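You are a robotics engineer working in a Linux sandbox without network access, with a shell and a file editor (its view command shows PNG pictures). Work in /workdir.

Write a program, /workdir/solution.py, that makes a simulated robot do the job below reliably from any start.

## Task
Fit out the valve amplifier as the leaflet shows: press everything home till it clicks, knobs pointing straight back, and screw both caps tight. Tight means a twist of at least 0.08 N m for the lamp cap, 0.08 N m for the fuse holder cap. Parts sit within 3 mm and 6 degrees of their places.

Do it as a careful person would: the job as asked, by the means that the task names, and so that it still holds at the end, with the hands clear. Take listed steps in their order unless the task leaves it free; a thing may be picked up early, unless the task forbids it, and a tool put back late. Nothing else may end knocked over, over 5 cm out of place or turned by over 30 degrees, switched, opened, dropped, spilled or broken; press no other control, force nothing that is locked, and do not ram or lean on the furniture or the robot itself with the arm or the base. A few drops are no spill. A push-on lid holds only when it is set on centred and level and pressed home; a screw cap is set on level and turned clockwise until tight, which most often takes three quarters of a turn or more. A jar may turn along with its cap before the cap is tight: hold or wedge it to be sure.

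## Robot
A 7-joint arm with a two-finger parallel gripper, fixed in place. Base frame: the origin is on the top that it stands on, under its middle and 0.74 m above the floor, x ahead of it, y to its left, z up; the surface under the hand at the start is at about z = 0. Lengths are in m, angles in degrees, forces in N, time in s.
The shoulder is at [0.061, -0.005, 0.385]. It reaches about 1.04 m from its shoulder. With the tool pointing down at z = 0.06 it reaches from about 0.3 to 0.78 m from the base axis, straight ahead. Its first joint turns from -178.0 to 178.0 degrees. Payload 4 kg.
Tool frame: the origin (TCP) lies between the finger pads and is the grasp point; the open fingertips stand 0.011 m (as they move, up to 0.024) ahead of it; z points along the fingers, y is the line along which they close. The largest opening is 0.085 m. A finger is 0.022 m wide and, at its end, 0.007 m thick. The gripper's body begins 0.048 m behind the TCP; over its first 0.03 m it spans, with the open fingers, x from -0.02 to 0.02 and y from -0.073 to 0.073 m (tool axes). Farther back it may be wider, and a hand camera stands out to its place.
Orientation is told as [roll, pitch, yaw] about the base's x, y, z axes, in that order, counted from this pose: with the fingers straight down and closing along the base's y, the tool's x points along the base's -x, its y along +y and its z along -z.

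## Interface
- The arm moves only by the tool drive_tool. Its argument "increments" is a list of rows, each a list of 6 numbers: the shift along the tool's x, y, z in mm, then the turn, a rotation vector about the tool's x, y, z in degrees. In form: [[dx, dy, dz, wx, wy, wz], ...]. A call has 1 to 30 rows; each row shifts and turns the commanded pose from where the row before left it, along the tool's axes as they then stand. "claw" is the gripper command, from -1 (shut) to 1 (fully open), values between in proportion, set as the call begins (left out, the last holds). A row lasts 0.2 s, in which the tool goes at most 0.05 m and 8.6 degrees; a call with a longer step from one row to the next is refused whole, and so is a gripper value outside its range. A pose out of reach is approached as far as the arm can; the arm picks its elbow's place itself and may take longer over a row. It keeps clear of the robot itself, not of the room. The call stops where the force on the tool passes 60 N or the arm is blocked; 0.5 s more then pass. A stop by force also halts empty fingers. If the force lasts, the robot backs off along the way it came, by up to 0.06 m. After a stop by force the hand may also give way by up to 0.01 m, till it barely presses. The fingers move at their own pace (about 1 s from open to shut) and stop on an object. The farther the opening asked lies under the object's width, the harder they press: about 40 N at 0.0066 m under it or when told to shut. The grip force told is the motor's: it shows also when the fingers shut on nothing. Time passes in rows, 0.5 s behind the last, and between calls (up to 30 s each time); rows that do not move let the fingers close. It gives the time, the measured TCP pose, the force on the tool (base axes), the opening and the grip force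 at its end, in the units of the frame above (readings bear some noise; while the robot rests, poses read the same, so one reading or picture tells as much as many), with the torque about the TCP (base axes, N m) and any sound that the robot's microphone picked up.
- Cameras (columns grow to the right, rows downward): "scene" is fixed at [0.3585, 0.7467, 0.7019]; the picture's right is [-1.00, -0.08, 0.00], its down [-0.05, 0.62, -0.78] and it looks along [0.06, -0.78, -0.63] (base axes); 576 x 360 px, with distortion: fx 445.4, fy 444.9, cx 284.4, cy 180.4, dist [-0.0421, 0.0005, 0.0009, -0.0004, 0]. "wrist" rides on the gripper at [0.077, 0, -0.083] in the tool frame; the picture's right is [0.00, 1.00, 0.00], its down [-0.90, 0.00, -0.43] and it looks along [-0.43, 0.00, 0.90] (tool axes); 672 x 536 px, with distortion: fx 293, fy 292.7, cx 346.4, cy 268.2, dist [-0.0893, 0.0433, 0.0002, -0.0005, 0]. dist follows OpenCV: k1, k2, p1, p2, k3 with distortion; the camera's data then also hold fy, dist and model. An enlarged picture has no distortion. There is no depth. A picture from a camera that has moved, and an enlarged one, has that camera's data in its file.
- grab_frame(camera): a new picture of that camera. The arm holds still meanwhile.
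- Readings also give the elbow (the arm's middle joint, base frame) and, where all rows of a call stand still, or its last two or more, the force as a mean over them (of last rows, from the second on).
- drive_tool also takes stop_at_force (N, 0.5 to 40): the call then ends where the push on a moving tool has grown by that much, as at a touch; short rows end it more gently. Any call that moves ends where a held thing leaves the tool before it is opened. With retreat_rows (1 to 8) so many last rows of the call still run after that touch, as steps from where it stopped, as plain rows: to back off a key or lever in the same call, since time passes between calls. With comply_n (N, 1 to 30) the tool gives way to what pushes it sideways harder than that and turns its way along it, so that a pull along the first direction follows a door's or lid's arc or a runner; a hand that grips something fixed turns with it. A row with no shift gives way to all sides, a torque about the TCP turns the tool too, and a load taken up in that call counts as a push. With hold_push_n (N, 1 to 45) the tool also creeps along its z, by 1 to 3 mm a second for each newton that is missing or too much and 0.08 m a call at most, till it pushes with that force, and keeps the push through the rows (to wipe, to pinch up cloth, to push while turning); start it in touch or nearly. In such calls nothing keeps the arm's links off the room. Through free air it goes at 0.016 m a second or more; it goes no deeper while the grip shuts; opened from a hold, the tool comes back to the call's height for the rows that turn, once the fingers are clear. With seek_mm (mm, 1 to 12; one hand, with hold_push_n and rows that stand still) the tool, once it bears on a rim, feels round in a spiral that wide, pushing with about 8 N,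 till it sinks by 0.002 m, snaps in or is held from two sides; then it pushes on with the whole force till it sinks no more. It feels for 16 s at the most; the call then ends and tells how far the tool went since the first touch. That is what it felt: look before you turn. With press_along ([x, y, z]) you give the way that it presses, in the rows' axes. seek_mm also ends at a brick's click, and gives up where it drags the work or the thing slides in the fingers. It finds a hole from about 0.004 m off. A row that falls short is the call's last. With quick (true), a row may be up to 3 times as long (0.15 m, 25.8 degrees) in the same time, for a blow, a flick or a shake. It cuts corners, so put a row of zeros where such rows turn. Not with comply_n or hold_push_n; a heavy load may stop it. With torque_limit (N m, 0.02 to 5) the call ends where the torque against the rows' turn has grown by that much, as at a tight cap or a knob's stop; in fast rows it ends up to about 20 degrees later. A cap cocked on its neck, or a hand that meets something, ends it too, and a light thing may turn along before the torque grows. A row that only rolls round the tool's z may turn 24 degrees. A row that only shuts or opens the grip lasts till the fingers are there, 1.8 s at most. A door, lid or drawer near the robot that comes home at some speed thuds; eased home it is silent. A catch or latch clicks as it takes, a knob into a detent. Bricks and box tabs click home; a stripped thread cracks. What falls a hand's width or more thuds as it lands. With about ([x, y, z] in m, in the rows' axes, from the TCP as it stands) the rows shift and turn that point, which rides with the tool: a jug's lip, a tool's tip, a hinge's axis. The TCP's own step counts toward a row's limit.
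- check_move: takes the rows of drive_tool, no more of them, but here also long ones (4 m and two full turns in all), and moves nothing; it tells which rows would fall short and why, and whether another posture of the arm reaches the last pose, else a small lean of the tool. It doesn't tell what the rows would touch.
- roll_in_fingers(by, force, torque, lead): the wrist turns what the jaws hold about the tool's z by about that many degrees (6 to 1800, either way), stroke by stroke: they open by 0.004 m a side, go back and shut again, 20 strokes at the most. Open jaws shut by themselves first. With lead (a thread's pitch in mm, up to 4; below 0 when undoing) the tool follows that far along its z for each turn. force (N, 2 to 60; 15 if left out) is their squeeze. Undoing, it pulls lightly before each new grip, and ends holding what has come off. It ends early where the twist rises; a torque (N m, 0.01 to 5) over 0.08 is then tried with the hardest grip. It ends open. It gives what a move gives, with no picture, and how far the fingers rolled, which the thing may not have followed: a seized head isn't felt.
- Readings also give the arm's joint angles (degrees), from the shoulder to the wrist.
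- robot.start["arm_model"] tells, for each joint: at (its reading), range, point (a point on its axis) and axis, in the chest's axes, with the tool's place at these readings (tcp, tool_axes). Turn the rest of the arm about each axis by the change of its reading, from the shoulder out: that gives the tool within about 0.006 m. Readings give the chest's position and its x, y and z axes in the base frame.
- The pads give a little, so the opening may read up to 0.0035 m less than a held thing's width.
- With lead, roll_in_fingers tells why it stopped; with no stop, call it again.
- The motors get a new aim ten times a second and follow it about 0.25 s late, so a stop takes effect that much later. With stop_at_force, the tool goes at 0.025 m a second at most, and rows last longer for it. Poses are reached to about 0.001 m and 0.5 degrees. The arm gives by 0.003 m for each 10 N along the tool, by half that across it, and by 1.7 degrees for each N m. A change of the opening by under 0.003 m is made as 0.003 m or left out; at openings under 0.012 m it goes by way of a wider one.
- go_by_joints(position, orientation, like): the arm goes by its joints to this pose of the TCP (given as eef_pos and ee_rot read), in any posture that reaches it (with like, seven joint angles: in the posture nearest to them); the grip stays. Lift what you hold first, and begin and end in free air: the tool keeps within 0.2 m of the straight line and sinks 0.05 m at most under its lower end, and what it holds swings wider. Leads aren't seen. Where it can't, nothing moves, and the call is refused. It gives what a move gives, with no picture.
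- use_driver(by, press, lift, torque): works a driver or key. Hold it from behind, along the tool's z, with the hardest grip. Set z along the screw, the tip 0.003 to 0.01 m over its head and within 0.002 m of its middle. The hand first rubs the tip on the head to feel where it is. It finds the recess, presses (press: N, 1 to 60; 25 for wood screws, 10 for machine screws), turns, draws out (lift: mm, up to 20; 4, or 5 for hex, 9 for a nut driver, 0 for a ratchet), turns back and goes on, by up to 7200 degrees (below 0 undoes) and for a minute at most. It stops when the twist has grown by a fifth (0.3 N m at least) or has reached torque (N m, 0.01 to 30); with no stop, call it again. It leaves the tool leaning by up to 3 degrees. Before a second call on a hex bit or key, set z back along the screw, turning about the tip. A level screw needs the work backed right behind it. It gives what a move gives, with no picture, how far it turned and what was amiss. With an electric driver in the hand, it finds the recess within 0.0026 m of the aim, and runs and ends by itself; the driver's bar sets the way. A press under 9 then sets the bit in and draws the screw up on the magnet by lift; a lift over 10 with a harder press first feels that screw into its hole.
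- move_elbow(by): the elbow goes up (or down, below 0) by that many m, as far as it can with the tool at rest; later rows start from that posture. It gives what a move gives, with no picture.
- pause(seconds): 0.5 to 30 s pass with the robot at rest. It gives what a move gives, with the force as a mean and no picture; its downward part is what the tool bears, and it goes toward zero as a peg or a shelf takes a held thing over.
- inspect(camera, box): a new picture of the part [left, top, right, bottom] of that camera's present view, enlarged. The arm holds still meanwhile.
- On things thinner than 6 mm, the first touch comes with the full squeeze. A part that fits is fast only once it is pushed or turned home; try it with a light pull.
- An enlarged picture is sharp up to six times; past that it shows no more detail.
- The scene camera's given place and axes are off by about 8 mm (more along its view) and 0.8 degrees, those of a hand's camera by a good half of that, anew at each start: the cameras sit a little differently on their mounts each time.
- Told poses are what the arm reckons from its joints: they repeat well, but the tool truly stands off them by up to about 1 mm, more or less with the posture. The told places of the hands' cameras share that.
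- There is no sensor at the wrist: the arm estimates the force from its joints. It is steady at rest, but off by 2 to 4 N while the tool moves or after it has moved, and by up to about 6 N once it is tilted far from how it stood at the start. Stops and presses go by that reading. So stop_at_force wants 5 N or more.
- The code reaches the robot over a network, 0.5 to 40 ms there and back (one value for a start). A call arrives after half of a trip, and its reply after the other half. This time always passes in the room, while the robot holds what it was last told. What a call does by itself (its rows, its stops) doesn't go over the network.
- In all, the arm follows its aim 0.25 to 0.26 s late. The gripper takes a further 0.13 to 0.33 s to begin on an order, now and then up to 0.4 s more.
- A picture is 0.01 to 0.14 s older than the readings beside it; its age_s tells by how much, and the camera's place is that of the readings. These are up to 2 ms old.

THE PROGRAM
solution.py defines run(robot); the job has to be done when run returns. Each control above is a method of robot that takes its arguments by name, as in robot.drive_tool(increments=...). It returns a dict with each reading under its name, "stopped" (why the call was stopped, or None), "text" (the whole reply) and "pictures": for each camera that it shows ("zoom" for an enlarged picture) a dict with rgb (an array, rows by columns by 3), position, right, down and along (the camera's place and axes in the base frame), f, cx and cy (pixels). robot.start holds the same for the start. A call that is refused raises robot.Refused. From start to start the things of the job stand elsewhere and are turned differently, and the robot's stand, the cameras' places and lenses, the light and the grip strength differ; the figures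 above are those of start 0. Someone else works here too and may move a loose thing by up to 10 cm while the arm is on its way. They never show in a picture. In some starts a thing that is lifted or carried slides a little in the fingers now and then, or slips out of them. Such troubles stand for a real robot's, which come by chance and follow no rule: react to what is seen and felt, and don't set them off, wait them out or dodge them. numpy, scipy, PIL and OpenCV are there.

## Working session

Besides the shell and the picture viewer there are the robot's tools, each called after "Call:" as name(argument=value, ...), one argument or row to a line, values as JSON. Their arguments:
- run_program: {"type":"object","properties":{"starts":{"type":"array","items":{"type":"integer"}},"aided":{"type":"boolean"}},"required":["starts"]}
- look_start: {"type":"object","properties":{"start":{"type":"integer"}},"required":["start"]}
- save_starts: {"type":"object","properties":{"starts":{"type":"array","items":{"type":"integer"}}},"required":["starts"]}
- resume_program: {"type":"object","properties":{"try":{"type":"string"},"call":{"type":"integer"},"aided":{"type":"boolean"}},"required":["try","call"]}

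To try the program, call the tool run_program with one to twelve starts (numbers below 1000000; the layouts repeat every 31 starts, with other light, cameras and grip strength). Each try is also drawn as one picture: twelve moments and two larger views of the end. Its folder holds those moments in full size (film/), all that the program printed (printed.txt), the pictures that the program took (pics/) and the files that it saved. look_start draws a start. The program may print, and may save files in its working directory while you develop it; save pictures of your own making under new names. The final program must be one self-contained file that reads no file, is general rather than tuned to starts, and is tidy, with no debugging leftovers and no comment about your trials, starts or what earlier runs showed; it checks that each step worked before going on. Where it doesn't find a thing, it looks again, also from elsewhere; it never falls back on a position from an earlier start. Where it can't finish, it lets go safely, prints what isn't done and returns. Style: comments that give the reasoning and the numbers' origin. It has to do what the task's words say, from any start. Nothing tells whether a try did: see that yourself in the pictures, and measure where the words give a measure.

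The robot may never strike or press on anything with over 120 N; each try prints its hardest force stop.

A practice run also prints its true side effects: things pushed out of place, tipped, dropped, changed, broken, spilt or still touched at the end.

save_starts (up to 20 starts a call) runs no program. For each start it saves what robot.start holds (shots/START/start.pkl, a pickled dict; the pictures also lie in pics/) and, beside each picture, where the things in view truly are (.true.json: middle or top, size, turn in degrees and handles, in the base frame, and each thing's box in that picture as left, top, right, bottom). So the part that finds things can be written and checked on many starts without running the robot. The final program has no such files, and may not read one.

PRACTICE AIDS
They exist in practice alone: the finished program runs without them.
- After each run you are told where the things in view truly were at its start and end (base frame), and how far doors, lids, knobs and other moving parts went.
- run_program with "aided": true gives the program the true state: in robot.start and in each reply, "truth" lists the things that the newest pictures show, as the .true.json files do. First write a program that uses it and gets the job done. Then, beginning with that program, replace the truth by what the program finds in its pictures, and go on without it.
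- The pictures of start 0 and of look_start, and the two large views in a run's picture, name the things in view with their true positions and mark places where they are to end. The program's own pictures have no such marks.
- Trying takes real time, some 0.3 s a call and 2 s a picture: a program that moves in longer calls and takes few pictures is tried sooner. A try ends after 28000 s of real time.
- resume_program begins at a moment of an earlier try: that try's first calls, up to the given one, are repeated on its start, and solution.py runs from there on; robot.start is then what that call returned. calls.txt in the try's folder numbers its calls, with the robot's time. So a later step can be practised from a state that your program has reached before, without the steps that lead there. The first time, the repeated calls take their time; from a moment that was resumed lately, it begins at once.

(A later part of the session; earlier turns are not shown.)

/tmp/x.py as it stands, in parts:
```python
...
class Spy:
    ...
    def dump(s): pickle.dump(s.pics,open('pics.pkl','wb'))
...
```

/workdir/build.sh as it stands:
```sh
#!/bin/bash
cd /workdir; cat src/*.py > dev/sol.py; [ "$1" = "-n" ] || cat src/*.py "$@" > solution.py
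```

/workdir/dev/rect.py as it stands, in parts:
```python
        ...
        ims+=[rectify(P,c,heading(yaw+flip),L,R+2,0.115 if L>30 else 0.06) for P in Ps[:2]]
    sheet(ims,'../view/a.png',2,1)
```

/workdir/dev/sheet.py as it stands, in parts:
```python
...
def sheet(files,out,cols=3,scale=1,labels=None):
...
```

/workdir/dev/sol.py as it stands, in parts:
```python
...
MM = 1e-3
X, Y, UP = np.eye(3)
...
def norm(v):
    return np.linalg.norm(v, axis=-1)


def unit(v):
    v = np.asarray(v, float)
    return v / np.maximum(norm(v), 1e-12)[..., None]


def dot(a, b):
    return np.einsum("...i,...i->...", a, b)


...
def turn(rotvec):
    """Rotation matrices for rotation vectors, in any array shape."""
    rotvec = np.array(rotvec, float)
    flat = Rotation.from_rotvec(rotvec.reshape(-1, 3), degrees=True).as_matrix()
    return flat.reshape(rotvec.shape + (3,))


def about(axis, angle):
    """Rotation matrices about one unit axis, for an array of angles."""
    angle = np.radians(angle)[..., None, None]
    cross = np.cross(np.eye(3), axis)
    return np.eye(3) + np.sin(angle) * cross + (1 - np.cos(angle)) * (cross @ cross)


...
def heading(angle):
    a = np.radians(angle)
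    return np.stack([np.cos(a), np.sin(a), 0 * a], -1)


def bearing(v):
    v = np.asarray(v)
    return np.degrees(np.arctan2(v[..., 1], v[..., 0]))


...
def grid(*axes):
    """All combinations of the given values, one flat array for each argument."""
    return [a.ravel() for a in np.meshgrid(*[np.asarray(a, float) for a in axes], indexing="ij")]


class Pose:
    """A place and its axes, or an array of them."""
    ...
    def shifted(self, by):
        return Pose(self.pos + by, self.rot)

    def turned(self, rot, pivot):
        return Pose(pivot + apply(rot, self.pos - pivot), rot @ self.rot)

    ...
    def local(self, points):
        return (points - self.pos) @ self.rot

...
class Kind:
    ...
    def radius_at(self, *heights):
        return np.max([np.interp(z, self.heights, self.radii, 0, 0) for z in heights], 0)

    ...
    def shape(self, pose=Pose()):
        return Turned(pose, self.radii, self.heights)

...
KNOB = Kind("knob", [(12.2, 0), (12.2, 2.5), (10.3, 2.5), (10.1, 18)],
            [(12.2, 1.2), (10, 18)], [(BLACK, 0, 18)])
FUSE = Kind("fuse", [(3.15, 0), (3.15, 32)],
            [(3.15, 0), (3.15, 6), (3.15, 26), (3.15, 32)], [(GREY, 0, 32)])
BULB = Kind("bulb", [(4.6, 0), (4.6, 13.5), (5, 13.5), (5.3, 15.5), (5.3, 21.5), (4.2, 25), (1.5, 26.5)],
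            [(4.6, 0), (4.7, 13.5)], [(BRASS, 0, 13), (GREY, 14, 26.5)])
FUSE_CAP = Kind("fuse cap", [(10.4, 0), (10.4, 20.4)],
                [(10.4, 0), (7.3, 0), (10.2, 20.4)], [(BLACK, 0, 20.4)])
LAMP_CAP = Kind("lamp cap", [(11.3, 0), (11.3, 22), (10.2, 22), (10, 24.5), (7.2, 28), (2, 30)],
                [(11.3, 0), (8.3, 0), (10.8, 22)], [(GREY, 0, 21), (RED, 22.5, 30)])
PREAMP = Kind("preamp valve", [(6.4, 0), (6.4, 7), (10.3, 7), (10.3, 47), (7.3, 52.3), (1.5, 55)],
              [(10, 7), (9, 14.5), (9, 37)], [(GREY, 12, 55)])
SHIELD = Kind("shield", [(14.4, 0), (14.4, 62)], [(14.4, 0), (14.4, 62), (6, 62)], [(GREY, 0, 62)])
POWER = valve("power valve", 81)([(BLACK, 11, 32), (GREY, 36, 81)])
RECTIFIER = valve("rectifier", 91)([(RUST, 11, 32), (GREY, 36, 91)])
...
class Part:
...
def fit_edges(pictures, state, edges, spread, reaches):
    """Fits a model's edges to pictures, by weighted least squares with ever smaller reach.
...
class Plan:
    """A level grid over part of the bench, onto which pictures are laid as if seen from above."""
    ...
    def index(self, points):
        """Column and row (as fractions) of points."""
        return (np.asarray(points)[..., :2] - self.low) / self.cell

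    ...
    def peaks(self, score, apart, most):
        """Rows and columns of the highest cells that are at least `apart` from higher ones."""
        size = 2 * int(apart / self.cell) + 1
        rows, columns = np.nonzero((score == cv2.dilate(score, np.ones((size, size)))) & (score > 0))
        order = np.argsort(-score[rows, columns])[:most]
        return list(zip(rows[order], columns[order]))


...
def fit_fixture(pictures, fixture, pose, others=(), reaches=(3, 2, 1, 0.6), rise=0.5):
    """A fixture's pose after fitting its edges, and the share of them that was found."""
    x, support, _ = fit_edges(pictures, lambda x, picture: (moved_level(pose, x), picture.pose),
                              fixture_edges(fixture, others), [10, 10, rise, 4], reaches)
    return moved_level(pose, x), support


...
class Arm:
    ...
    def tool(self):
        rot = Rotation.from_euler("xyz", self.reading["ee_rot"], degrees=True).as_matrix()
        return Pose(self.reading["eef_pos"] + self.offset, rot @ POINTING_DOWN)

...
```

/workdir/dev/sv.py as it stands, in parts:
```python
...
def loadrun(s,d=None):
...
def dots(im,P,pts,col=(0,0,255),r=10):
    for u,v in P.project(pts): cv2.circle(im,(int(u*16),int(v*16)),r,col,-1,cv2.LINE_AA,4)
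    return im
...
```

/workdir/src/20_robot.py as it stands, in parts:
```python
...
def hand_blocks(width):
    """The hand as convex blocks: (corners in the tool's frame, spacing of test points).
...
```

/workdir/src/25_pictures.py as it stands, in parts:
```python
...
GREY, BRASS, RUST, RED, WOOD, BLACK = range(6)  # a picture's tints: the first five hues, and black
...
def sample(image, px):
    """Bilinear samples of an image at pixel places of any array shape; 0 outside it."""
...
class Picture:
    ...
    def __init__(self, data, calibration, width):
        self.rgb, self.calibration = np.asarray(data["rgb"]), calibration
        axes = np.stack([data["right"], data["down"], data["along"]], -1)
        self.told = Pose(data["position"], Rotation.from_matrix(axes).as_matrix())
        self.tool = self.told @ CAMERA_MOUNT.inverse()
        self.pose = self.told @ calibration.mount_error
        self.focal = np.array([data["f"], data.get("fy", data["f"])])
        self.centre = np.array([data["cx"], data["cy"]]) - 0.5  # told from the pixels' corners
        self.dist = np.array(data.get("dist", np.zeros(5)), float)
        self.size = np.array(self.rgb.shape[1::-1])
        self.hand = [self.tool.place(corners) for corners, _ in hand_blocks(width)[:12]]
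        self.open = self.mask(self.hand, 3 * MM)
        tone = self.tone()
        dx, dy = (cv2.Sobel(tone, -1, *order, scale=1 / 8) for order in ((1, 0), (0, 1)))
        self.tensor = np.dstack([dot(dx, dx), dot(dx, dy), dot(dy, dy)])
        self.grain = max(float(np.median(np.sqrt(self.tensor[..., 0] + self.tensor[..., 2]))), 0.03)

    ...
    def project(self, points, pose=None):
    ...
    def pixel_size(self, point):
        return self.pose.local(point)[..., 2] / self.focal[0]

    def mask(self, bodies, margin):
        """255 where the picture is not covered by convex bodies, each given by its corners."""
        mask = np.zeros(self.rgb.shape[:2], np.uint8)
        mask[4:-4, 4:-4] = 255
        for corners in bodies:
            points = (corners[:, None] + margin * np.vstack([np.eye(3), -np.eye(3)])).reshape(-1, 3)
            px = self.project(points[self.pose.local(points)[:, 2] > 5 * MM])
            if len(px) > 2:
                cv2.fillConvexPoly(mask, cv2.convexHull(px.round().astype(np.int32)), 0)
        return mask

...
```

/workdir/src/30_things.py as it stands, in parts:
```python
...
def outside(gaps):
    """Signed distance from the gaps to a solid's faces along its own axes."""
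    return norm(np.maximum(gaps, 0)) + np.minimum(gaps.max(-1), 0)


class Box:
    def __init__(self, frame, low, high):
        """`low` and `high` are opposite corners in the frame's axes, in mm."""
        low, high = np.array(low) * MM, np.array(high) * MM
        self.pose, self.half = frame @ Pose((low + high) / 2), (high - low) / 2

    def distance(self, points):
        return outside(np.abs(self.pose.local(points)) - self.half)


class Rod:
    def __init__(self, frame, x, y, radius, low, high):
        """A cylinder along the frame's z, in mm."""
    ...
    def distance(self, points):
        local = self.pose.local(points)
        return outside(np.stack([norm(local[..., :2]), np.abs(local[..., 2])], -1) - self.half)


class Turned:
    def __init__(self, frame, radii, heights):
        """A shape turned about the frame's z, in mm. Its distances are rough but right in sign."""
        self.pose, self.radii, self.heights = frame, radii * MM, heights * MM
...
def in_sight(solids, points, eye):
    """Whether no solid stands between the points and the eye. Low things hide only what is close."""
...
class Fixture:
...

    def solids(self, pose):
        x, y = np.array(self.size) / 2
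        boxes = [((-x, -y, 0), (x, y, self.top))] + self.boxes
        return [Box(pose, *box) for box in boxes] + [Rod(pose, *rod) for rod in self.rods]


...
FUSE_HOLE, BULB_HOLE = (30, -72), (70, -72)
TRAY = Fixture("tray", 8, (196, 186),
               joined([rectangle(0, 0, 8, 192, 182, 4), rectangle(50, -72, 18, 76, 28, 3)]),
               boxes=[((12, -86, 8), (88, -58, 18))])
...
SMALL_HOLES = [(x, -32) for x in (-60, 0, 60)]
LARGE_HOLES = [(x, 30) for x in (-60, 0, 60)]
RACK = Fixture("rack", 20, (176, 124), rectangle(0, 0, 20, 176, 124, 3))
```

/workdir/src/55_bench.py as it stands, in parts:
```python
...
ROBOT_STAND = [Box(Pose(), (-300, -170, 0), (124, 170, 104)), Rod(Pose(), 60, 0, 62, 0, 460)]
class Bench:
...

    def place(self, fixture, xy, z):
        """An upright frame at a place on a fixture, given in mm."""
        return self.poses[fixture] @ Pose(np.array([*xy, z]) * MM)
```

View /workdir/view/a.png

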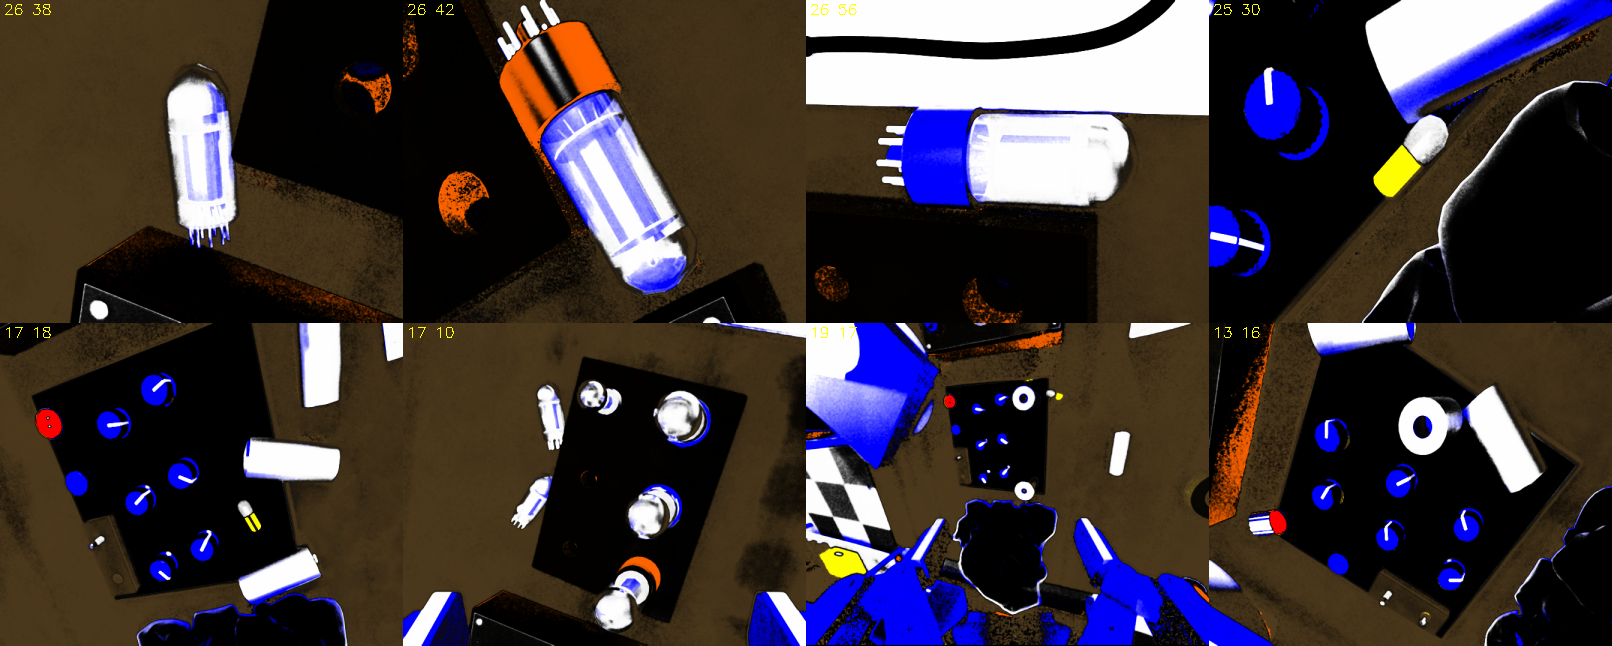

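```bash
cd /workdir && python3 - <<'EOF'
t=open('src/30_things.py').read()
t=t.replace('''        return outside(np.abs(self.pose.local(points)) - self.half)
''','''        return outside(np.abs(self.pose.local(points)) - self.half)

    def corners(self):
        return self.pose.place(np.stack(grid(*[(-1, 1)] * 3), -1) * self.half)
''')
t=t.replace('''        return outside(np.stack([norm(local[..., :2]), np.abs(local[..., 2])], -1) - self.half)
''','''        return outside(np.stack([norm(local[..., :2]), np.abs(local[..., 2])], -1) - self.half)

    def corners(self):
        around, end = grid(range(0, 360, 30), (-1, 1))
        return self.pose.place(self.half[0] * heading(around) + np.outer(end, UP) * self.half[1])
''')
open('src/30_things.py','w').write(t)
s=open('src/25_pictures.py').read()
a=s.index('    def mask(self'); 
s=s[:a]+'''    def cover(self, bodies, margin):
        """For each pixel, the top (mm) of the tallest convex body, given by its corners, on it."""
        tops = np.zeros(self.rgb.shape[:2], np.float32)
        for corners in sorted(bodies, key=lambda corners: corners[:, 2].max()):
            points = (corners[:, None] + margin * np.vstack([np.eye(3), -np.eye(3)])).reshape(-1, 3)
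            px = self.project(points[self.pose.local(points)[:, 2] > 5 * MM])
            if len(px) > 2:
                cv2.fillConvexPoly(tops, cv2.convexHull(px.round().astype(np.int32)),
                                   max(corners[:, 2].max() / MM, 1))
        return tops

    def shows(self, px):
        return sample(self.open, px) == 255


'''
s=s.replace('''        self.hand = [self.tool.place(corners) for corners, _ in hand_blocks(width)[:12]]
        self.open = self.mask(self.hand, 3 * MM)
''','''        hand = self.cover([self.tool.place(corners) for corners, _ in hand_blocks(width)[:12]], 3 * MM)
        self.open = np.pad(255 * (hand == 0).astype(np.uint8)[4:-4, 4:-4], 4)
''')
open('src/25_pictures.py','w').write(s)
s=open('src/55_bench.py').read()
a=s.index('    def solids(self'); b=s.index('    def place(')
s=s[:a]+'''    def things(self, *without):
        """The solids of the fixtures and of the parts."""
        return ([solid for fixture, pose in self.poses.items() for solid in fixture.solids(pose)]
                + [solid for part in self.parts if part not in without
                   for solid in part.kind.solids(part.pose)])

    def solids(self, *without):
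        top = Box(Pose([0, 0, self.level]), (-2000, -2000, -500), (2000, 2000, 0))
        return [top] + ROBOT_STAND + self.things(*without)

    def ground(self, points):
        """The height of the face that something would rest on at these places."""
        height = np.full(np.shape(points)[:-1], self.level)
        for fixture, pose in self.poses.items():
            for box in fixture.solids(pose)[:1 + len(fixture.boxes)]:
                over = (np.abs(box.pose.local(points)) <= box.half)[..., :2].all(-1)
                height = np.where(over, np.maximum(height, box.pose.pos[2] + box.half[2]), height)
        return height

    def lay_down(self, kind, middle, yaw):
        """The pose in which a part comes to rest on its side, its top toward `yaw`: of all slopes,
        the one that brings its middle lowest. That also covers one that hangs over an edge."""
        heights = np.arange(0.01, kind.length, 0.5)
        along, slopes = (heights - kind.length / 2) * MM, np.arange(-25, 25.1, 0.5)
        needed = self.ground(middle + np.outer(along, heading(yaw))) + kind.radius_at(heights) * MM
        lift = (needed - np.outer(np.tan(np.radians(slopes)), along)).max(1) + 2e-6 * np.abs(slopes)
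        rot = about(UP, yaw) @ about(Y, 90 - slopes[lift.argmin()])
        return Pose([*middle[:2], lift.min()], rot) @ Pose([0, 0, -kind.length / 2 * MM])

'''+s[b:]
open('src/55_bench.py','w').write(s)
EOF
cat > src/57_finding.py <<'EOF'
# --------------------------------------------------------------------------------------
# Finding parts
# --------------------------------------------------------------------------------------

UPSIDE_DOWN = about(Y, 180.0)


def end_for_end(kind, pose):
    return pose @ Pose([0, 0, kind.length * MM], UPSIDE_DOWN)


def part_edges(kind, others):
    """The `edges` function of fit_edges for a part; what is in sight is worked out once."""
    in_view = {}

    def edges(picture, pose):
        if picture not in in_view:
            points, tangents = kind.edges(pose.local(picture.pose.pos))
            shown = in_sight([kind.shape(pose)] + others, pose.place(points), picture.pose.pos)
            in_view[picture] = points[shown], tangents[shown]
        return in_view[picture]
    return edges


def tint_share(pictures, kind, pose, others):
    """How far the faces that the pictures show have the kind's colours (0 to 1). Shiny faces
    mirror the bench where they are seen at a slant, so those count for little."""
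    points, normals, bands = (column[::5] for column in kind.skin)
    points, normals, bands = pose.place(points), normals @ pose.rot.T, bands[:, 0]
    found, total = np.zeros((2, len(kind.bands)))
    for picture in pictures:
        px, facing = picture.project(points), dot(normals, unit(picture.pose.pos - points))
        use = np.flatnonzero((facing > 0.2) & (bands >= 0) & picture.shows(px))
        if len(use):
            use = use[in_sight([kind.shape(pose)] + others, points[use], picture.pose.pos)]
            tints = sample(picture.tints, px[use]) / 255
            for band, (tint, _, _) in enumerate(kind.bands):
                weight = facing[use] ** 3 * (bands[use] == band)
                found[band] += weight @ tints[:, tint]
                total[band] += weight.sum()
    weight = np.sqrt(total)
    return float(np.sqrt(found / np.maximum(total, 1e-9)) @ weight / max(weight.sum(), 1e-9)) ** 2


@dataclass
class Sighting:
    part: Part
    edges: float  # the share of its edges that the pictures show
    tints: float  # the share of its faces that have the right colour

    @property
    def score(self):
        return self.edges * self.tints


def fit_part(pictures, kind, pose, others, reaches=(3, 2, 1, 0.6), rise=0.3, lean=0.5):
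    """Fits a part to pictures. `rise` (mm) and `lean` tell how well its height and slope are known."""
    middle = Part(kind, pose).middle

    def moved(x):
        return pose.turned(turn(x[3:]), middle).shifted(x[:3] * MM)

    spread = [5, 5, rise, lean, lean, 10 if Part(kind, pose).lying else 1e-3]
    x, support, _ = fit_edges(pictures, lambda x, picture: (moved(x), picture.pose),
                              part_edges(kind, others), spread, reaches)
    return Sighting(Part(kind, moved(x)), support, tint_share(pictures, kind, moved(x), others))


def fit_loose_part(pictures, kind, pose, bench, others):
    """Fits a part from a rough pose: first freely, then from how it would rest there."""
    if not Part(kind, pose).lying:
        return fit_part(pictures, kind, pose, others, (4, 3, 2, 1, 0.6))
    rough = fit_part(pictures, kind, pose, [], (4, 3, 2), rise=1, lean=1).part
    pose = bench.lay_down(kind, rough.middle, bearing(rough.pose.axis))
    return fit_part(pictures, kind, pose, others, (2, 1.5, 1, 0.6))


class TintMap:
    """The tints over a plan of the bench, as the mean of all pictures in which nothing known is
    in the way. A thing shows sharply only in the layer at its own height."""
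    STEP = 6 * MM

    def __init__(self, pictures, plan, bench):
        self.pictures, self.plan, self.bench = pictures, plan, bench
        self.ground = bench.ground(np.dstack([plan.xy, 0 * plan.xy[..., 0]]))
        bodies = [solid.corners() for solid in bench.things() + ROBOT_STAND[:1]]
        self.covers = [picture.cover(bodies, 0.7 * MM) for picture in pictures]
        self.layer = functools.cache(self.layer)

    def layer(self, level):
        """Tints (0 to 1) this many steps above the ground, and how many pictures show each cell."""
        points = np.dstack([self.plan.xy, self.ground + level * self.STEP])
        total, views = 0, 0
        for picture, cover in zip(self.pictures, self.covers):
            px = picture.project(points)
            seen = picture.shows(px) & (sample(cover, px) < points[..., 2] / MM + 1)
            total, views = total + sample(picture.tints, px) * (seen / 255)[..., None], views + seen
        return (total / np.maximum(views, min(1.5, len(self.pictures)))[..., None]).astype(np.float32), views

    def mean_at(self, points, weights, tint):
        """For each cell, the weighted mean of a tint at these offsets from it."""
        half = int(np.abs(points[:, :2]).max() / self.plan.cell) + 1
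        column, row = np.round(points[:, :2] / self.plan.cell).astype(int).T + half
        levels, mean = np.round(points[:, 2] / self.STEP).astype(int), 0
        for level in np.unique(levels):
            kernel = np.zeros((2 * half + 1,) * 2, np.float32)
            np.add.at(kernel, (row, column), weights * (levels == level) / weights.sum())
            mean = mean + cv2.filter2D(self.layer(level)[0][..., tint], -1, kernel,
                                       borderType=cv2.BORDER_CONSTANT)
        return mean

    def match(self, kind, pose):
        """For each cell, how much it looks like the part in this pose: the right tints on the
        faces that look up, and no grey in a ring around them."""
        points, facing, bands = pose.place(kind.skin[0]), kind.skin[1] @ pose.rot[2], kind.skin[2][:, 0]
        uppermost = points[:, 2] > Part(kind, pose).middle[2]
        shares = [self.mean_at(points[use], facing[use] ** 2, tint)
                  for band, (tint, _, _) in enumerate(kind.bands)
                  if (use := (bands == band) & (facing > 0.5) & uppermost).any()]
        if not shares:
            return np.zeros_like(self.ground)
        rim = np.abs(facing) < 0.3
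        around = (points + 4 * MM * kind.skin[1] @ pose.rot.T)[rim & uppermost | rim & Part(kind, pose).lying]
        return np.prod(shares, 0) ** (1 / len(shares)) - 0.7 * self.mean_at(around, np.ones(len(around)), GREY)

    def candidates(self, kind, most):
        """Rough poses at the likeliest places for a part: lying, upright or upside down."""
        lying = [Pose([0, 0, kind.radius * MM], about(UP, yaw) @ about(Y, 90.0))
                 @ Pose([0, 0, -kind.length / 2 * MM]) for yaw in np.arange(0, 360, 12.0)]
        found = []
        for poses, count in ((lying, most), ([Pose(), end_for_end(kind, Pose())], most // 2)):
            scores = np.array([self.match(kind, pose) for pose in poses])
            for cell in self.plan.peaks(scores.max(0) - 0.12, kind.radius * MM, count):
                pose = poses[scores[:, cell[0], cell[1]].argmax()]
                found.append(pose.shifted([*self.plan.xy[cell], self.ground[cell]]))
        return found

    def sightings(self, kind, most=4):
        """The candidates for a part after fitting them either way round, best first."""
        others, found = self.bench.things(), []
        for pose in self.candidates(kind, most):
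            middle = Part(kind, pose).middle
            showing = [p for p in self.pictures if p.shows(p.project(middle))]
            sharpest = sorted(showing, key=lambda p: p.pixel_size(middle))[:6]
            found.append(max((fit_loose_part(sharpest, kind, way, self.bench, others)
                              for way in (pose, end_for_end(kind, pose))), key=lambda s: s.score))
        return sorted(found, key=lambda s: -s.score)


EOF
./build.sh -n; cd dev; cat > d1.py <<'EOF'
from sv import *
import sys
HOMES=([(KNOB,TRAY,xy,8) for xy in [(-68,18),(-6,18),(56,18),(-56,-25),(6,-25),(68,-25)]]+[(FUSE,TRAY,FUSE_HOLE,8),(BULB,TRAY,BULB_HOLE,8),(LAMP_CAP,TRAY,(-70,-70),8),(FUSE_CAP,TRAY,(-22,-70),8)]
  +[(SHIELD,TRAY,(x,68),8) for x in(-65,0,65)]+[(PREAMP,RACK,xy,13) for xy in SMALL_HOLES]+[(k,RACK,xy,9) for k,xy in zip((POWER,POWER,RECTIFIER),LARGE_HOLES)])
def draw(im,P,part,col=(0,0,255)):
    pts,_=part_edges(part.kind,[])(P,part.pose); dots(im,P,part.pose.place(pts),col,8)
if __name__=='__main__':
  for s in map(int,sys.argv[1:]):
    b,raw,pic=loadrun(s); t=time.time()
    V={f:[pic(i) for i,r in enumerate(raw) if r[0]==f.name] for f in (TRAY,RACK)}
    for f in V: b.poses[f],_=fit_fixture(V[f][1::2],f,Pose([*b.poses[f].pos[:2],b.level],b.poses[f].rot),rise=0.05)
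    out=[]
    for k,f,xy,z in HOMES:
        S=fit_part(V[f][1::2],k,b.place(f,xy,z),b.things()); d=b.poses[f].local(S.part.pose.pos)/MM-[*xy,z]
        out.append('%s %d/%d%s'%(k.name[:2]+k.name[-1],S.edges*100,S.tints*100,'' if norm(d)<1 else '(%.1f %.1f %.1f)'%tuple(d)))
    print(s,' '.join(out),'t%.0f'%(time.time()-t))
EOF
python3 d1.py 0 10 13 16 17 19 25 28 5 9 22 26
```

```text
0 knb 72/48 knb 73/64 knb 76/50 knb 71/55 knb 75/57 knb 66/58 fue 61/58 bub 30/0 lap 51/55 fup 83/72 shd 67/76 shd 8/53(-0.9 -0.5 0.0) shd 9/51 pre 22/77 pre 30/84 pre 29/80 poe 5/15 poe 2/0(-0.5 -1.1 0.0) rer 7/15(0.1 -2.8 -0.0) t1
10 knb 62/48 knb 68/64 knb 69/60 knb 66/51 knb 79/59 knb 68/63 fue 73/59 bub 50/0 lap 53/53 fup 79/78 shd 51/79 shd 72/80 shd 3/28(-0.7 -0.8 0.0) pre 28/69 pre 36/79 pre 34/77 poe 13/12(-2.4 -1.8 0.0) poe 9/13(-1.8 -2.4 -0.0) rer 12/13(0.1 -2.4 -0.1) t1
13 knb 64/51 knb 72/56 knb 75/55 knb 73/60 knb 76/56 knb 70/59 fue 67/55 bub 54/26 lap 4/6 fup 87/83 shd 6/35(-1.1 0.3 0.0) shd 73/75 shd 6/34 pre 28/76 pre 33/77 pre 23/76 poe 2/7 poe 12/11(-0.5 -2.8 0.1) rer 15/12(0.4 -2.4 -0.0) t1
16 knb 63/48 knb 71/60 knb 65/55 knb 72/56 knb 74/58 knb 67/62 fue 62/52 bub 55/0 lap 43/51 fup 81/82 shd 5/4 shd 67/75 shd 72/73 pre 21/70 pre 31/81 pre 22/73 poe 3/0 poe 9/16(-0.2 -2.8 0.0) rer 7/14(-0.2 -2.7 0.0) t1
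17 knb 61/58 knb 67/57 knb 70/59 knb 66/68 knb 69/56 knb 68/65 fue 63/53(0.3 0.9 -0.7) bub 47/0 lap 58/45 fup 78/86 shd 3/0(0.9 0.6 0.0) shd 3/24(1.2 0.3 -0.1) shd 8/31 pre 26/70 pre 29/78 pre 25/77 poe 2/0 poe 2/2(-0.3 -1.3 0.0) rer 9/9(0.2 -2.3 0.1) t1
19 knb 48/51 knb 65/48 knb 61/50 knb 58/63 knb 57/52 knb 57/59 fue 49/43(0.0 1.5 -0.1) bub 48/0(-0.6 1.0 -0.3) lap 52/43 fup 70/83 shd 60/72 shd 2/0 shd 54/70 pre 31/73 pre 27/73 pre 9/0(1.8 2.6 0.0) poe 59/75 poe 60/72 rer 50/61 t1
25 knb 59/43 knb 62/57 knb 69/50 knb 67/51 knb 64/54 knb 69/51 fue 54/53 bub 53/0 lap 48/55 fup 80/80 shd 3/4 shd 3/22(0.2 1.4 0.0) shd 9/49(0.0 2.8 -0.1) pre 38/77 pre 32/75(1.1 0.8 -0.1) pre 13/1(3.6 0.2 -0.1) poe 67/79 poe 64/78 rer 56/59 t1
28 knb 72/54 knb 71/64 knb 70/63 knb 79/64 knb 79/60 knb 69/63 fue 62/59 bub 43/0(-0.3 0.9 -0.3) lap 58/49 fup 85/81 shd 8/24(2.5 -0.4 0.0) shd 71/78 shd 76/71 pre 68/80 pre 55/79 pre 15/8(3.1 -0.4 -0.1) poe 74/79 poe 81/79 rer 74/60 t1
5 knb 62/48 knb 69/58 knb 64/60 knb 70/64 knb 74/57 knb 69/65 fue 62/54(0.0 1.2 0.2) bub 53/0 lap 59/47 fup 78/85 shd 5/27 shd 71/76 shd 71/72 pre 10/2(1.8 -2.9 -0.1) pre 40/81(0.9 0.7 -0.1) pre 43/82 poe 75/84 poe 71/85 rer 68/64 t1
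9 knb 71/61 knb 71/59 knb 76/62 knb 71/62 knb 76/60 knb 75/63 fue 64/55 bub 56/0 lap 56/46 fup 83/84 shd 66/63 shd 76/78 shd 7/31 pre 14/7(2.4 -2.0 0.0) pre 40/78 pre 48/76 poe 75/79 poe 77/84 rer 3/5(-1.7 -0.5 0.0) t1
22 knb 71/45 knb 73/59 knb 70/51 knb 72/54 knb 76/54 knb 68/60 fue 62/57 bub 30/0 lap 52/52 fup 86/78 shd 5/39 shd 74/75 shd 3/0(-1.1 -0.7 -0.0) pre 33/66 pre 31/81 pre 26/79 poe 8/17(-1.1 -1.9 0.1) poe 11/14(0.6 -2.3 -0.1) rer 3/8 t1
26 knb 61/52 knb 70/59 knb 65/56 knb 64/60 knb 66/54 knb 69/58 fue 64/57(0.1 1.1 -0.3) bub 56/27 lap 51/47 fup 81/83 shd 69/72 shd 5/43 shd 6/48 pre 29/5(0.3 2.3 -0.4) pre 27/80 pre 22/12(-0.2 2.1 -0.4) poe 2/5 poe 11/15(-0.2 -2.5 0.1) rer 3/8(-1.1 -0.0 0.0) t1
```

```bash
cd /workdir/dev; cat > d2.py <<'EOF'
from d1 import *
def survey(s,verbose=True):
    b,raw,pic=loadrun(s); t=time.time()
    V={f:[pic(i) for i,r in enumerate(raw) if r[0]==f.name] for f in (TRAY,RACK)}
    for f in V: b.poses[f],_=fit_fixture(V[f][1::2],f,Pose([*b.poses[f].pos[:2],b.level],b.poses[f].rot),rise=0.05)
    def homes(f): return [fit_part(V[f][1::2],k,b.place(f,xy,z),b.things()) for k,ff,xy,z in HOMES if ff is f]
    a=homes(RACK); p=b.poses[RACK]; b.poses[RACK]=p@Pose(rot=about(UP,180.)); c=homes(RACK)
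    if sum(x.score for x in a)>sum(x.score for x in c): b.poses[RACK]=p; c=a
    S=homes(TRAY)+c; b.parts=[x.part for x in S if x.score>0.08]; missing=[x.part.kind for x in S if x.score<=0.08]
    ims=[]; out=[]
    for k in (RECTIFIER,POWER,SHIELD,PREAMP,LAMP_CAP,KNOB,FUSE_CAP,BULB,FUSE):
        n=missing.count(k)
        if not n: continue
        f=RACK if k in(RECTIFIER,POWER,PREAMP) else TRAY
        tm=TintMap(V[f],Plan(b.poses[f].pos,0.26,2*MM),b); L=tm.sightings(k,4)
        out.append('%s x%d '%(k.name[:6],n)+' '.join('%d/%d%s'%(x.edges*100,x.tints*100,'' if x.part.lying else 'u') for x in L[:n+2]))
        for x in L[:n]:
            b.parts.append(x.part); P=min([p for p in V[f] if p.shows(p.project(x.part.middle))],key=lambda p:p.pixel_size(x.part.middle)*(1+3*(1-unit(p.pose.pos-x.part.middle)[2])))
            u,v=P.project(x.part.middle); r=max(k.length*0.8,25)*MM/P.pixel_size(x.part.middle); sc=100/r
            im=cv2.warpAffine(bgr(P),np.array([[sc,0,100-u*sc],[0,sc,100-v*sc]]),(200,200),flags=cv2.INTER_CUBIC)
            pts,_=part_edges(k,[])(P,x.part.pose)
            for a,c in (P.project(x.part.pose.place(pts))-[u,v])*sc+100: cv2.circle(im,(int(a*16),int(c*16)),10,(0,0,255),-1,cv2.LINE_AA,4)
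            cv2.putText(im,'%d %s'%(s,k.name[:6]),(2,12),0,.45,(0,255,255)); ims.append(im)
    if verbose: print(s,' | '.join(out),'t%.0f'%(time.time()-t))
    return b,V,ims
if __name__=='__main__':
    ims=[]
    for s in map(int,sys.argv[1:]):
        b,V,im=survey(s); ims+=im
        pickle.dump(([(p.kind.name,p.pose.pos,p.pose.rot) for p in b.parts],{f.name:(p.pos,p.rot) for f,p in b.poses.items()}),open('bench%d.pkl'%s,'wb'))
    sheet(ims,'../view/a.png',9,1)
EOF
python3 d2.py 0 10 13 16 17 19 25 28 5 9 22 26
```

```text
0 shield x2 66/93 62/95 28/98 18/47u | preamp x1 43/96 39/87 17/98 | bulb x1 34/90u 27/73u t6
10 shield x1 68/93 26/98 30/62u | bulb x1 29/99u 40/67u t4
13 shield x2 69/91 66/91 14/76 10/96u | preamp x1 74/94 28/99 22/98 | lamp c x1 17/88u 16/87u t7
16 shield x1 49/78 39/86 25/99 | preamp x1 50/91 24/95u 27/83u | bulb x1 44/76 31/97u 16/72u t7
17 shield x3 66/94 64/88 60/91 19/91u 29/53u | preamp x2 47/86 38/85 18/98 14/63u | bulb x1 36/89u 29/61u t6
19 shield x1 60/79 12/70u 14/39 | preamp x1 36/96 18/97 20/78 | bulb x1 44/74u 37/68u t6
25 shield x3 67/94 64/94 66/88 26/97u 19/99u | preamp x1 29/83 21/98 20/97 | bulb x1 57/94u 39/66 22/67u t6
28 shield x1 65/87 11/95u 18/61 | preamp x1 60/94 29/79 16/99 | bulb x1 54/78 34/97u 30/67u t6
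5 shield x1 59/88 17/94 19/46 | preamp x1 55/94 37/94 28/99 | bulb x1 33/91u 32/85u t7
9 rectif x1 20/23u 17/17u | shield x1 68/89 26/88 18/89 | preamp x1 36/98 34/96 34/85 | bulb x1 37/91u 17/61u t9
22 shield x2 77/74 54/93 18/86u 22/52u | preamp x1 38/89 33/95 28/97 | bulb x1 83/94u 23/66u t6
26 rectif x1 15/19u 4/13u | power  x1 14/69 13/47 13/14u | shield x2 66/97 65/93 29/98u 20/95u | preamp x2 35/89 37/83 32/95 17/93u t10/workdir/dev/sol.py:1094: RuntimeWarning: invalid value encountered in sqrt
  return np.prod(shares, 0) ** (1 / len(shares)) - 0.7 * self.mean_at(around, np.ones(len(around)), GREY)
```

View /workdir/view/a.png

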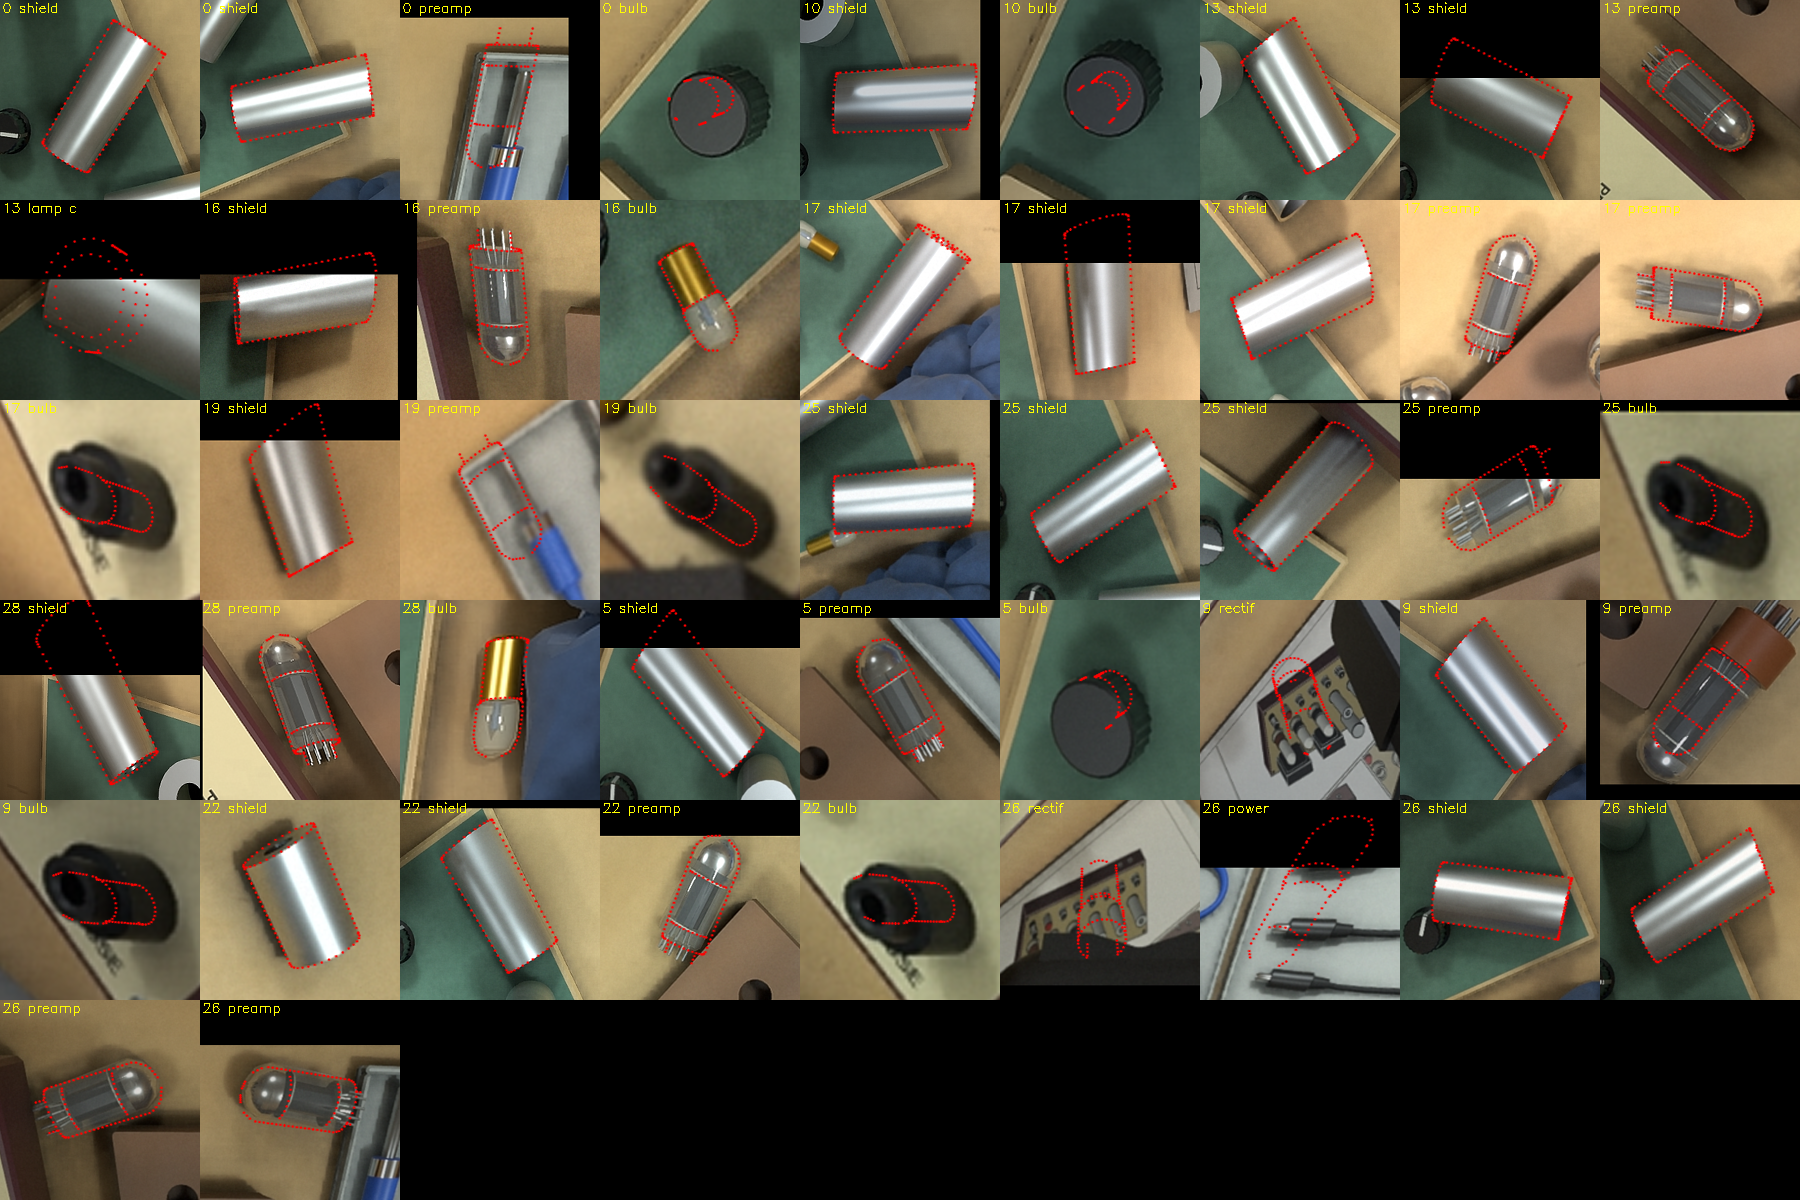

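```bash
cd /workdir && python3 - <<'EOF'
s=open('src/25_pictures.py').read()
a=s.index('    def cover(self'); b=s.index('    def shows(')
s=s[:a]+'''    def covered(self, bodies, margin):
        """Which pixels show one of these convex bodies, each given by its corners."""
        mask = np.zeros(self.rgb.shape[:2], np.uint8)
        for corners in bodies:
            points = (corners[:, None] + margin * np.vstack([np.eye(3), -np.eye(3)])).reshape(-1, 3)
            px = self.project(points[self.pose.local(points)[:, 2] > 5 * MM])
            if len(px) > 2:
                cv2.fillConvexPoly(mask, cv2.convexHull(px.round().astype(np.int32)), 1)
        return mask

'''+s[b:]
s=s.replace("hand = self.cover([","hand = self.covered([").replace("np.pad(255 * (hand == 0).astype(np.uint8)[4:-4, 4:-4], 4)","np.pad(255 * (1 - hand)[4:-4, 4:-4], 4)")
open('src/25_pictures.py','w').write(s)
s=open('src/57_finding.py').read()
s=s.replace('''        bodies = [solid.corners() for solid in bench.things() + ROBOT_STAND[:1]]
        self.covers = [picture.cover(bodies, 0.7 * MM) for picture in pictures]
''','''        # A fixture's body hides only what is lower. All else that is known is left out altogether.
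        bodies = [solid for fixture, pose in bench.poses.items() for solid in fixture.slabs(pose)]
        known = [solid.corners() for solid in bench.things() if isinstance(solid, Rod)]
        self.covers = [np.max([picture.covered(known + [ROBOT_STAND[0].corners()], MM) * np.float32(1)]
                              + [picture.covered([box.corners()], 0) * np.float32(box.top) for box in bodies], 0)
                       for picture in pictures]
''')
s=s.replace("(sample(cover, px) < points[..., 2] / MM + 1)","(sample(cover, px) < points[..., 2] + MM)")
s=s.replace("return np.prod(shares, 0) **","return np.prod(np.abs(shares), 0) **")
s=s.replace('''                found.append(pose.shifted([*self.plan.xy[cell], self.ground[cell]]))
''','''                found.append((pose.shifted([*self.plan.xy[cell], self.ground[cell]]), scores.max(0)[cell]))
''')
s=s.replace("for pose in self.candidates(kind, most):","for pose, match in self.candidates(kind, most):")
s=s.replace('''            found.append(max((fit_loose_part(sharpest, kind, way, self.bench, others)
                              for way in (pose, end_for_end(kind, pose))), key=lambda s: s.score))
''','''            found.append(max((fit_loose_part(sharpest, kind, way, self.bench, others)
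                              for way in (pose, end_for_end(kind, pose))), key=lambda s: s.score))
            found[-1].tints *= match
''')
open('src/57_finding.py','w').write(s)
s=open('src/30_things.py').read()
s=s.replace('''        self.pose, self.half = frame @ Pose((low + high) / 2), (high - low) / 2
''','''        self.pose, self.half = frame @ Pose((low + high) / 2), (high - low) / 2
        self.top = self.pose.pos[2] + self.half[2]
''')
s=s.replace('''    def solids(self, pose):
        x, y = np.array(self.size) / 2
        boxes = [((-x, -y, 0), (x, y, self.top))] + self.boxes
        return [Box(pose, *box) for box in boxes] + [Rod(pose, *rod) for rod in self.rods]
''','''    def slabs(self, pose):
        x, y = np.array(self.size) / 2
        return [Box(pose, *box) for box in [((-x, -y, 0), (x, y, self.top))] + self.boxes]

    def solids(self, pose):
        return self.slabs(pose) + [Rod(pose, *rod) for rod in self.rods]
''')
open('src/30_things.py','w').write(s)
s=open('src/55_bench.py').read()
s=s.replace("for box in fixture.solids(pose)[:1 + len(fixture.boxes)]:","for box in fixture.slabs(pose):").replace("np.maximum(height, box.pose.pos[2] + box.half[2])","np.maximum(height, box.top)")
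open('src/55_bench.py','w').write(s)
EOF
./build.sh -n; cd dev; python3 d2.py 0 10 13 16 17 19 25 28 5 9 22 26
```

```text
0 shield x2 66/77 62/80 28/40 9/45 | preamp x1 43/71 39/73 17/80 | bulb x1 30/46 20/21u 16/23u t6
10 shield x1 68/77 26/42 30/36u | bulb x1 31/34 30/23u 23/19u t5
13 shield x2 69/70 66/70 14/49 10/51u | preamp x1 74/86 28/76 22/75 | lamp c x1 40/50 24/41u 9/42u t7
16 shield x1 49/55 39/43 25/41 | preamp x1 50/81 24/71u 23/67 | bulb x1 44/53 28/9u 11/17u t6
17 shield x3 64/77 66/72 60/70 19/48u 29/25u | preamp x2 47/70 38/67 18/82 6/70 | bulb x1 60/57 33/34u 19/26u t7
19 shield x1 60/64 12/31u 12/24 | preamp x1 36/72 18/72 20/58 | bulb x1 43/36 18/33u 6/13u t7
25 shield x3 64/77 66/76 67/74 26/50u 19/47u | preamp x1 29/67 21/80 20/79 | bulb x1 39/38 35/31u 21/24u t7
28 shield x1 65/62 39/42 32/40u | preamp x1 60/87 29/58 16/74 | bulb x1 54/48 19/20u 15/9 t7
5 shield x1 59/69 17/45 14/43u | preamp x1 55/80 37/69 28/74 | bulb x1 45/34 21/8u 29/5u t7
9 rectif x1 68/52 20/16u 17/12u | shield x1 68/68 26/39 18/40 | preamp x1 34/69 25/70 25/69 | bulb x1 27/22 31/9u 22/5u t10
22 shield x2 54/74 77/47 26/39 18/45u | preamp x1 38/71 33/71 28/70 | bulb x1 55/27 24/10u 16/8u t7
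26 rectif x1 57/47 15/14u 11/6 | power  x1 61/39 15/19u 12/23u | shield x2 66/81 65/78 29/52u 17/59 | preamp x2 46/78 37/65 26/71 17/71 t11
```

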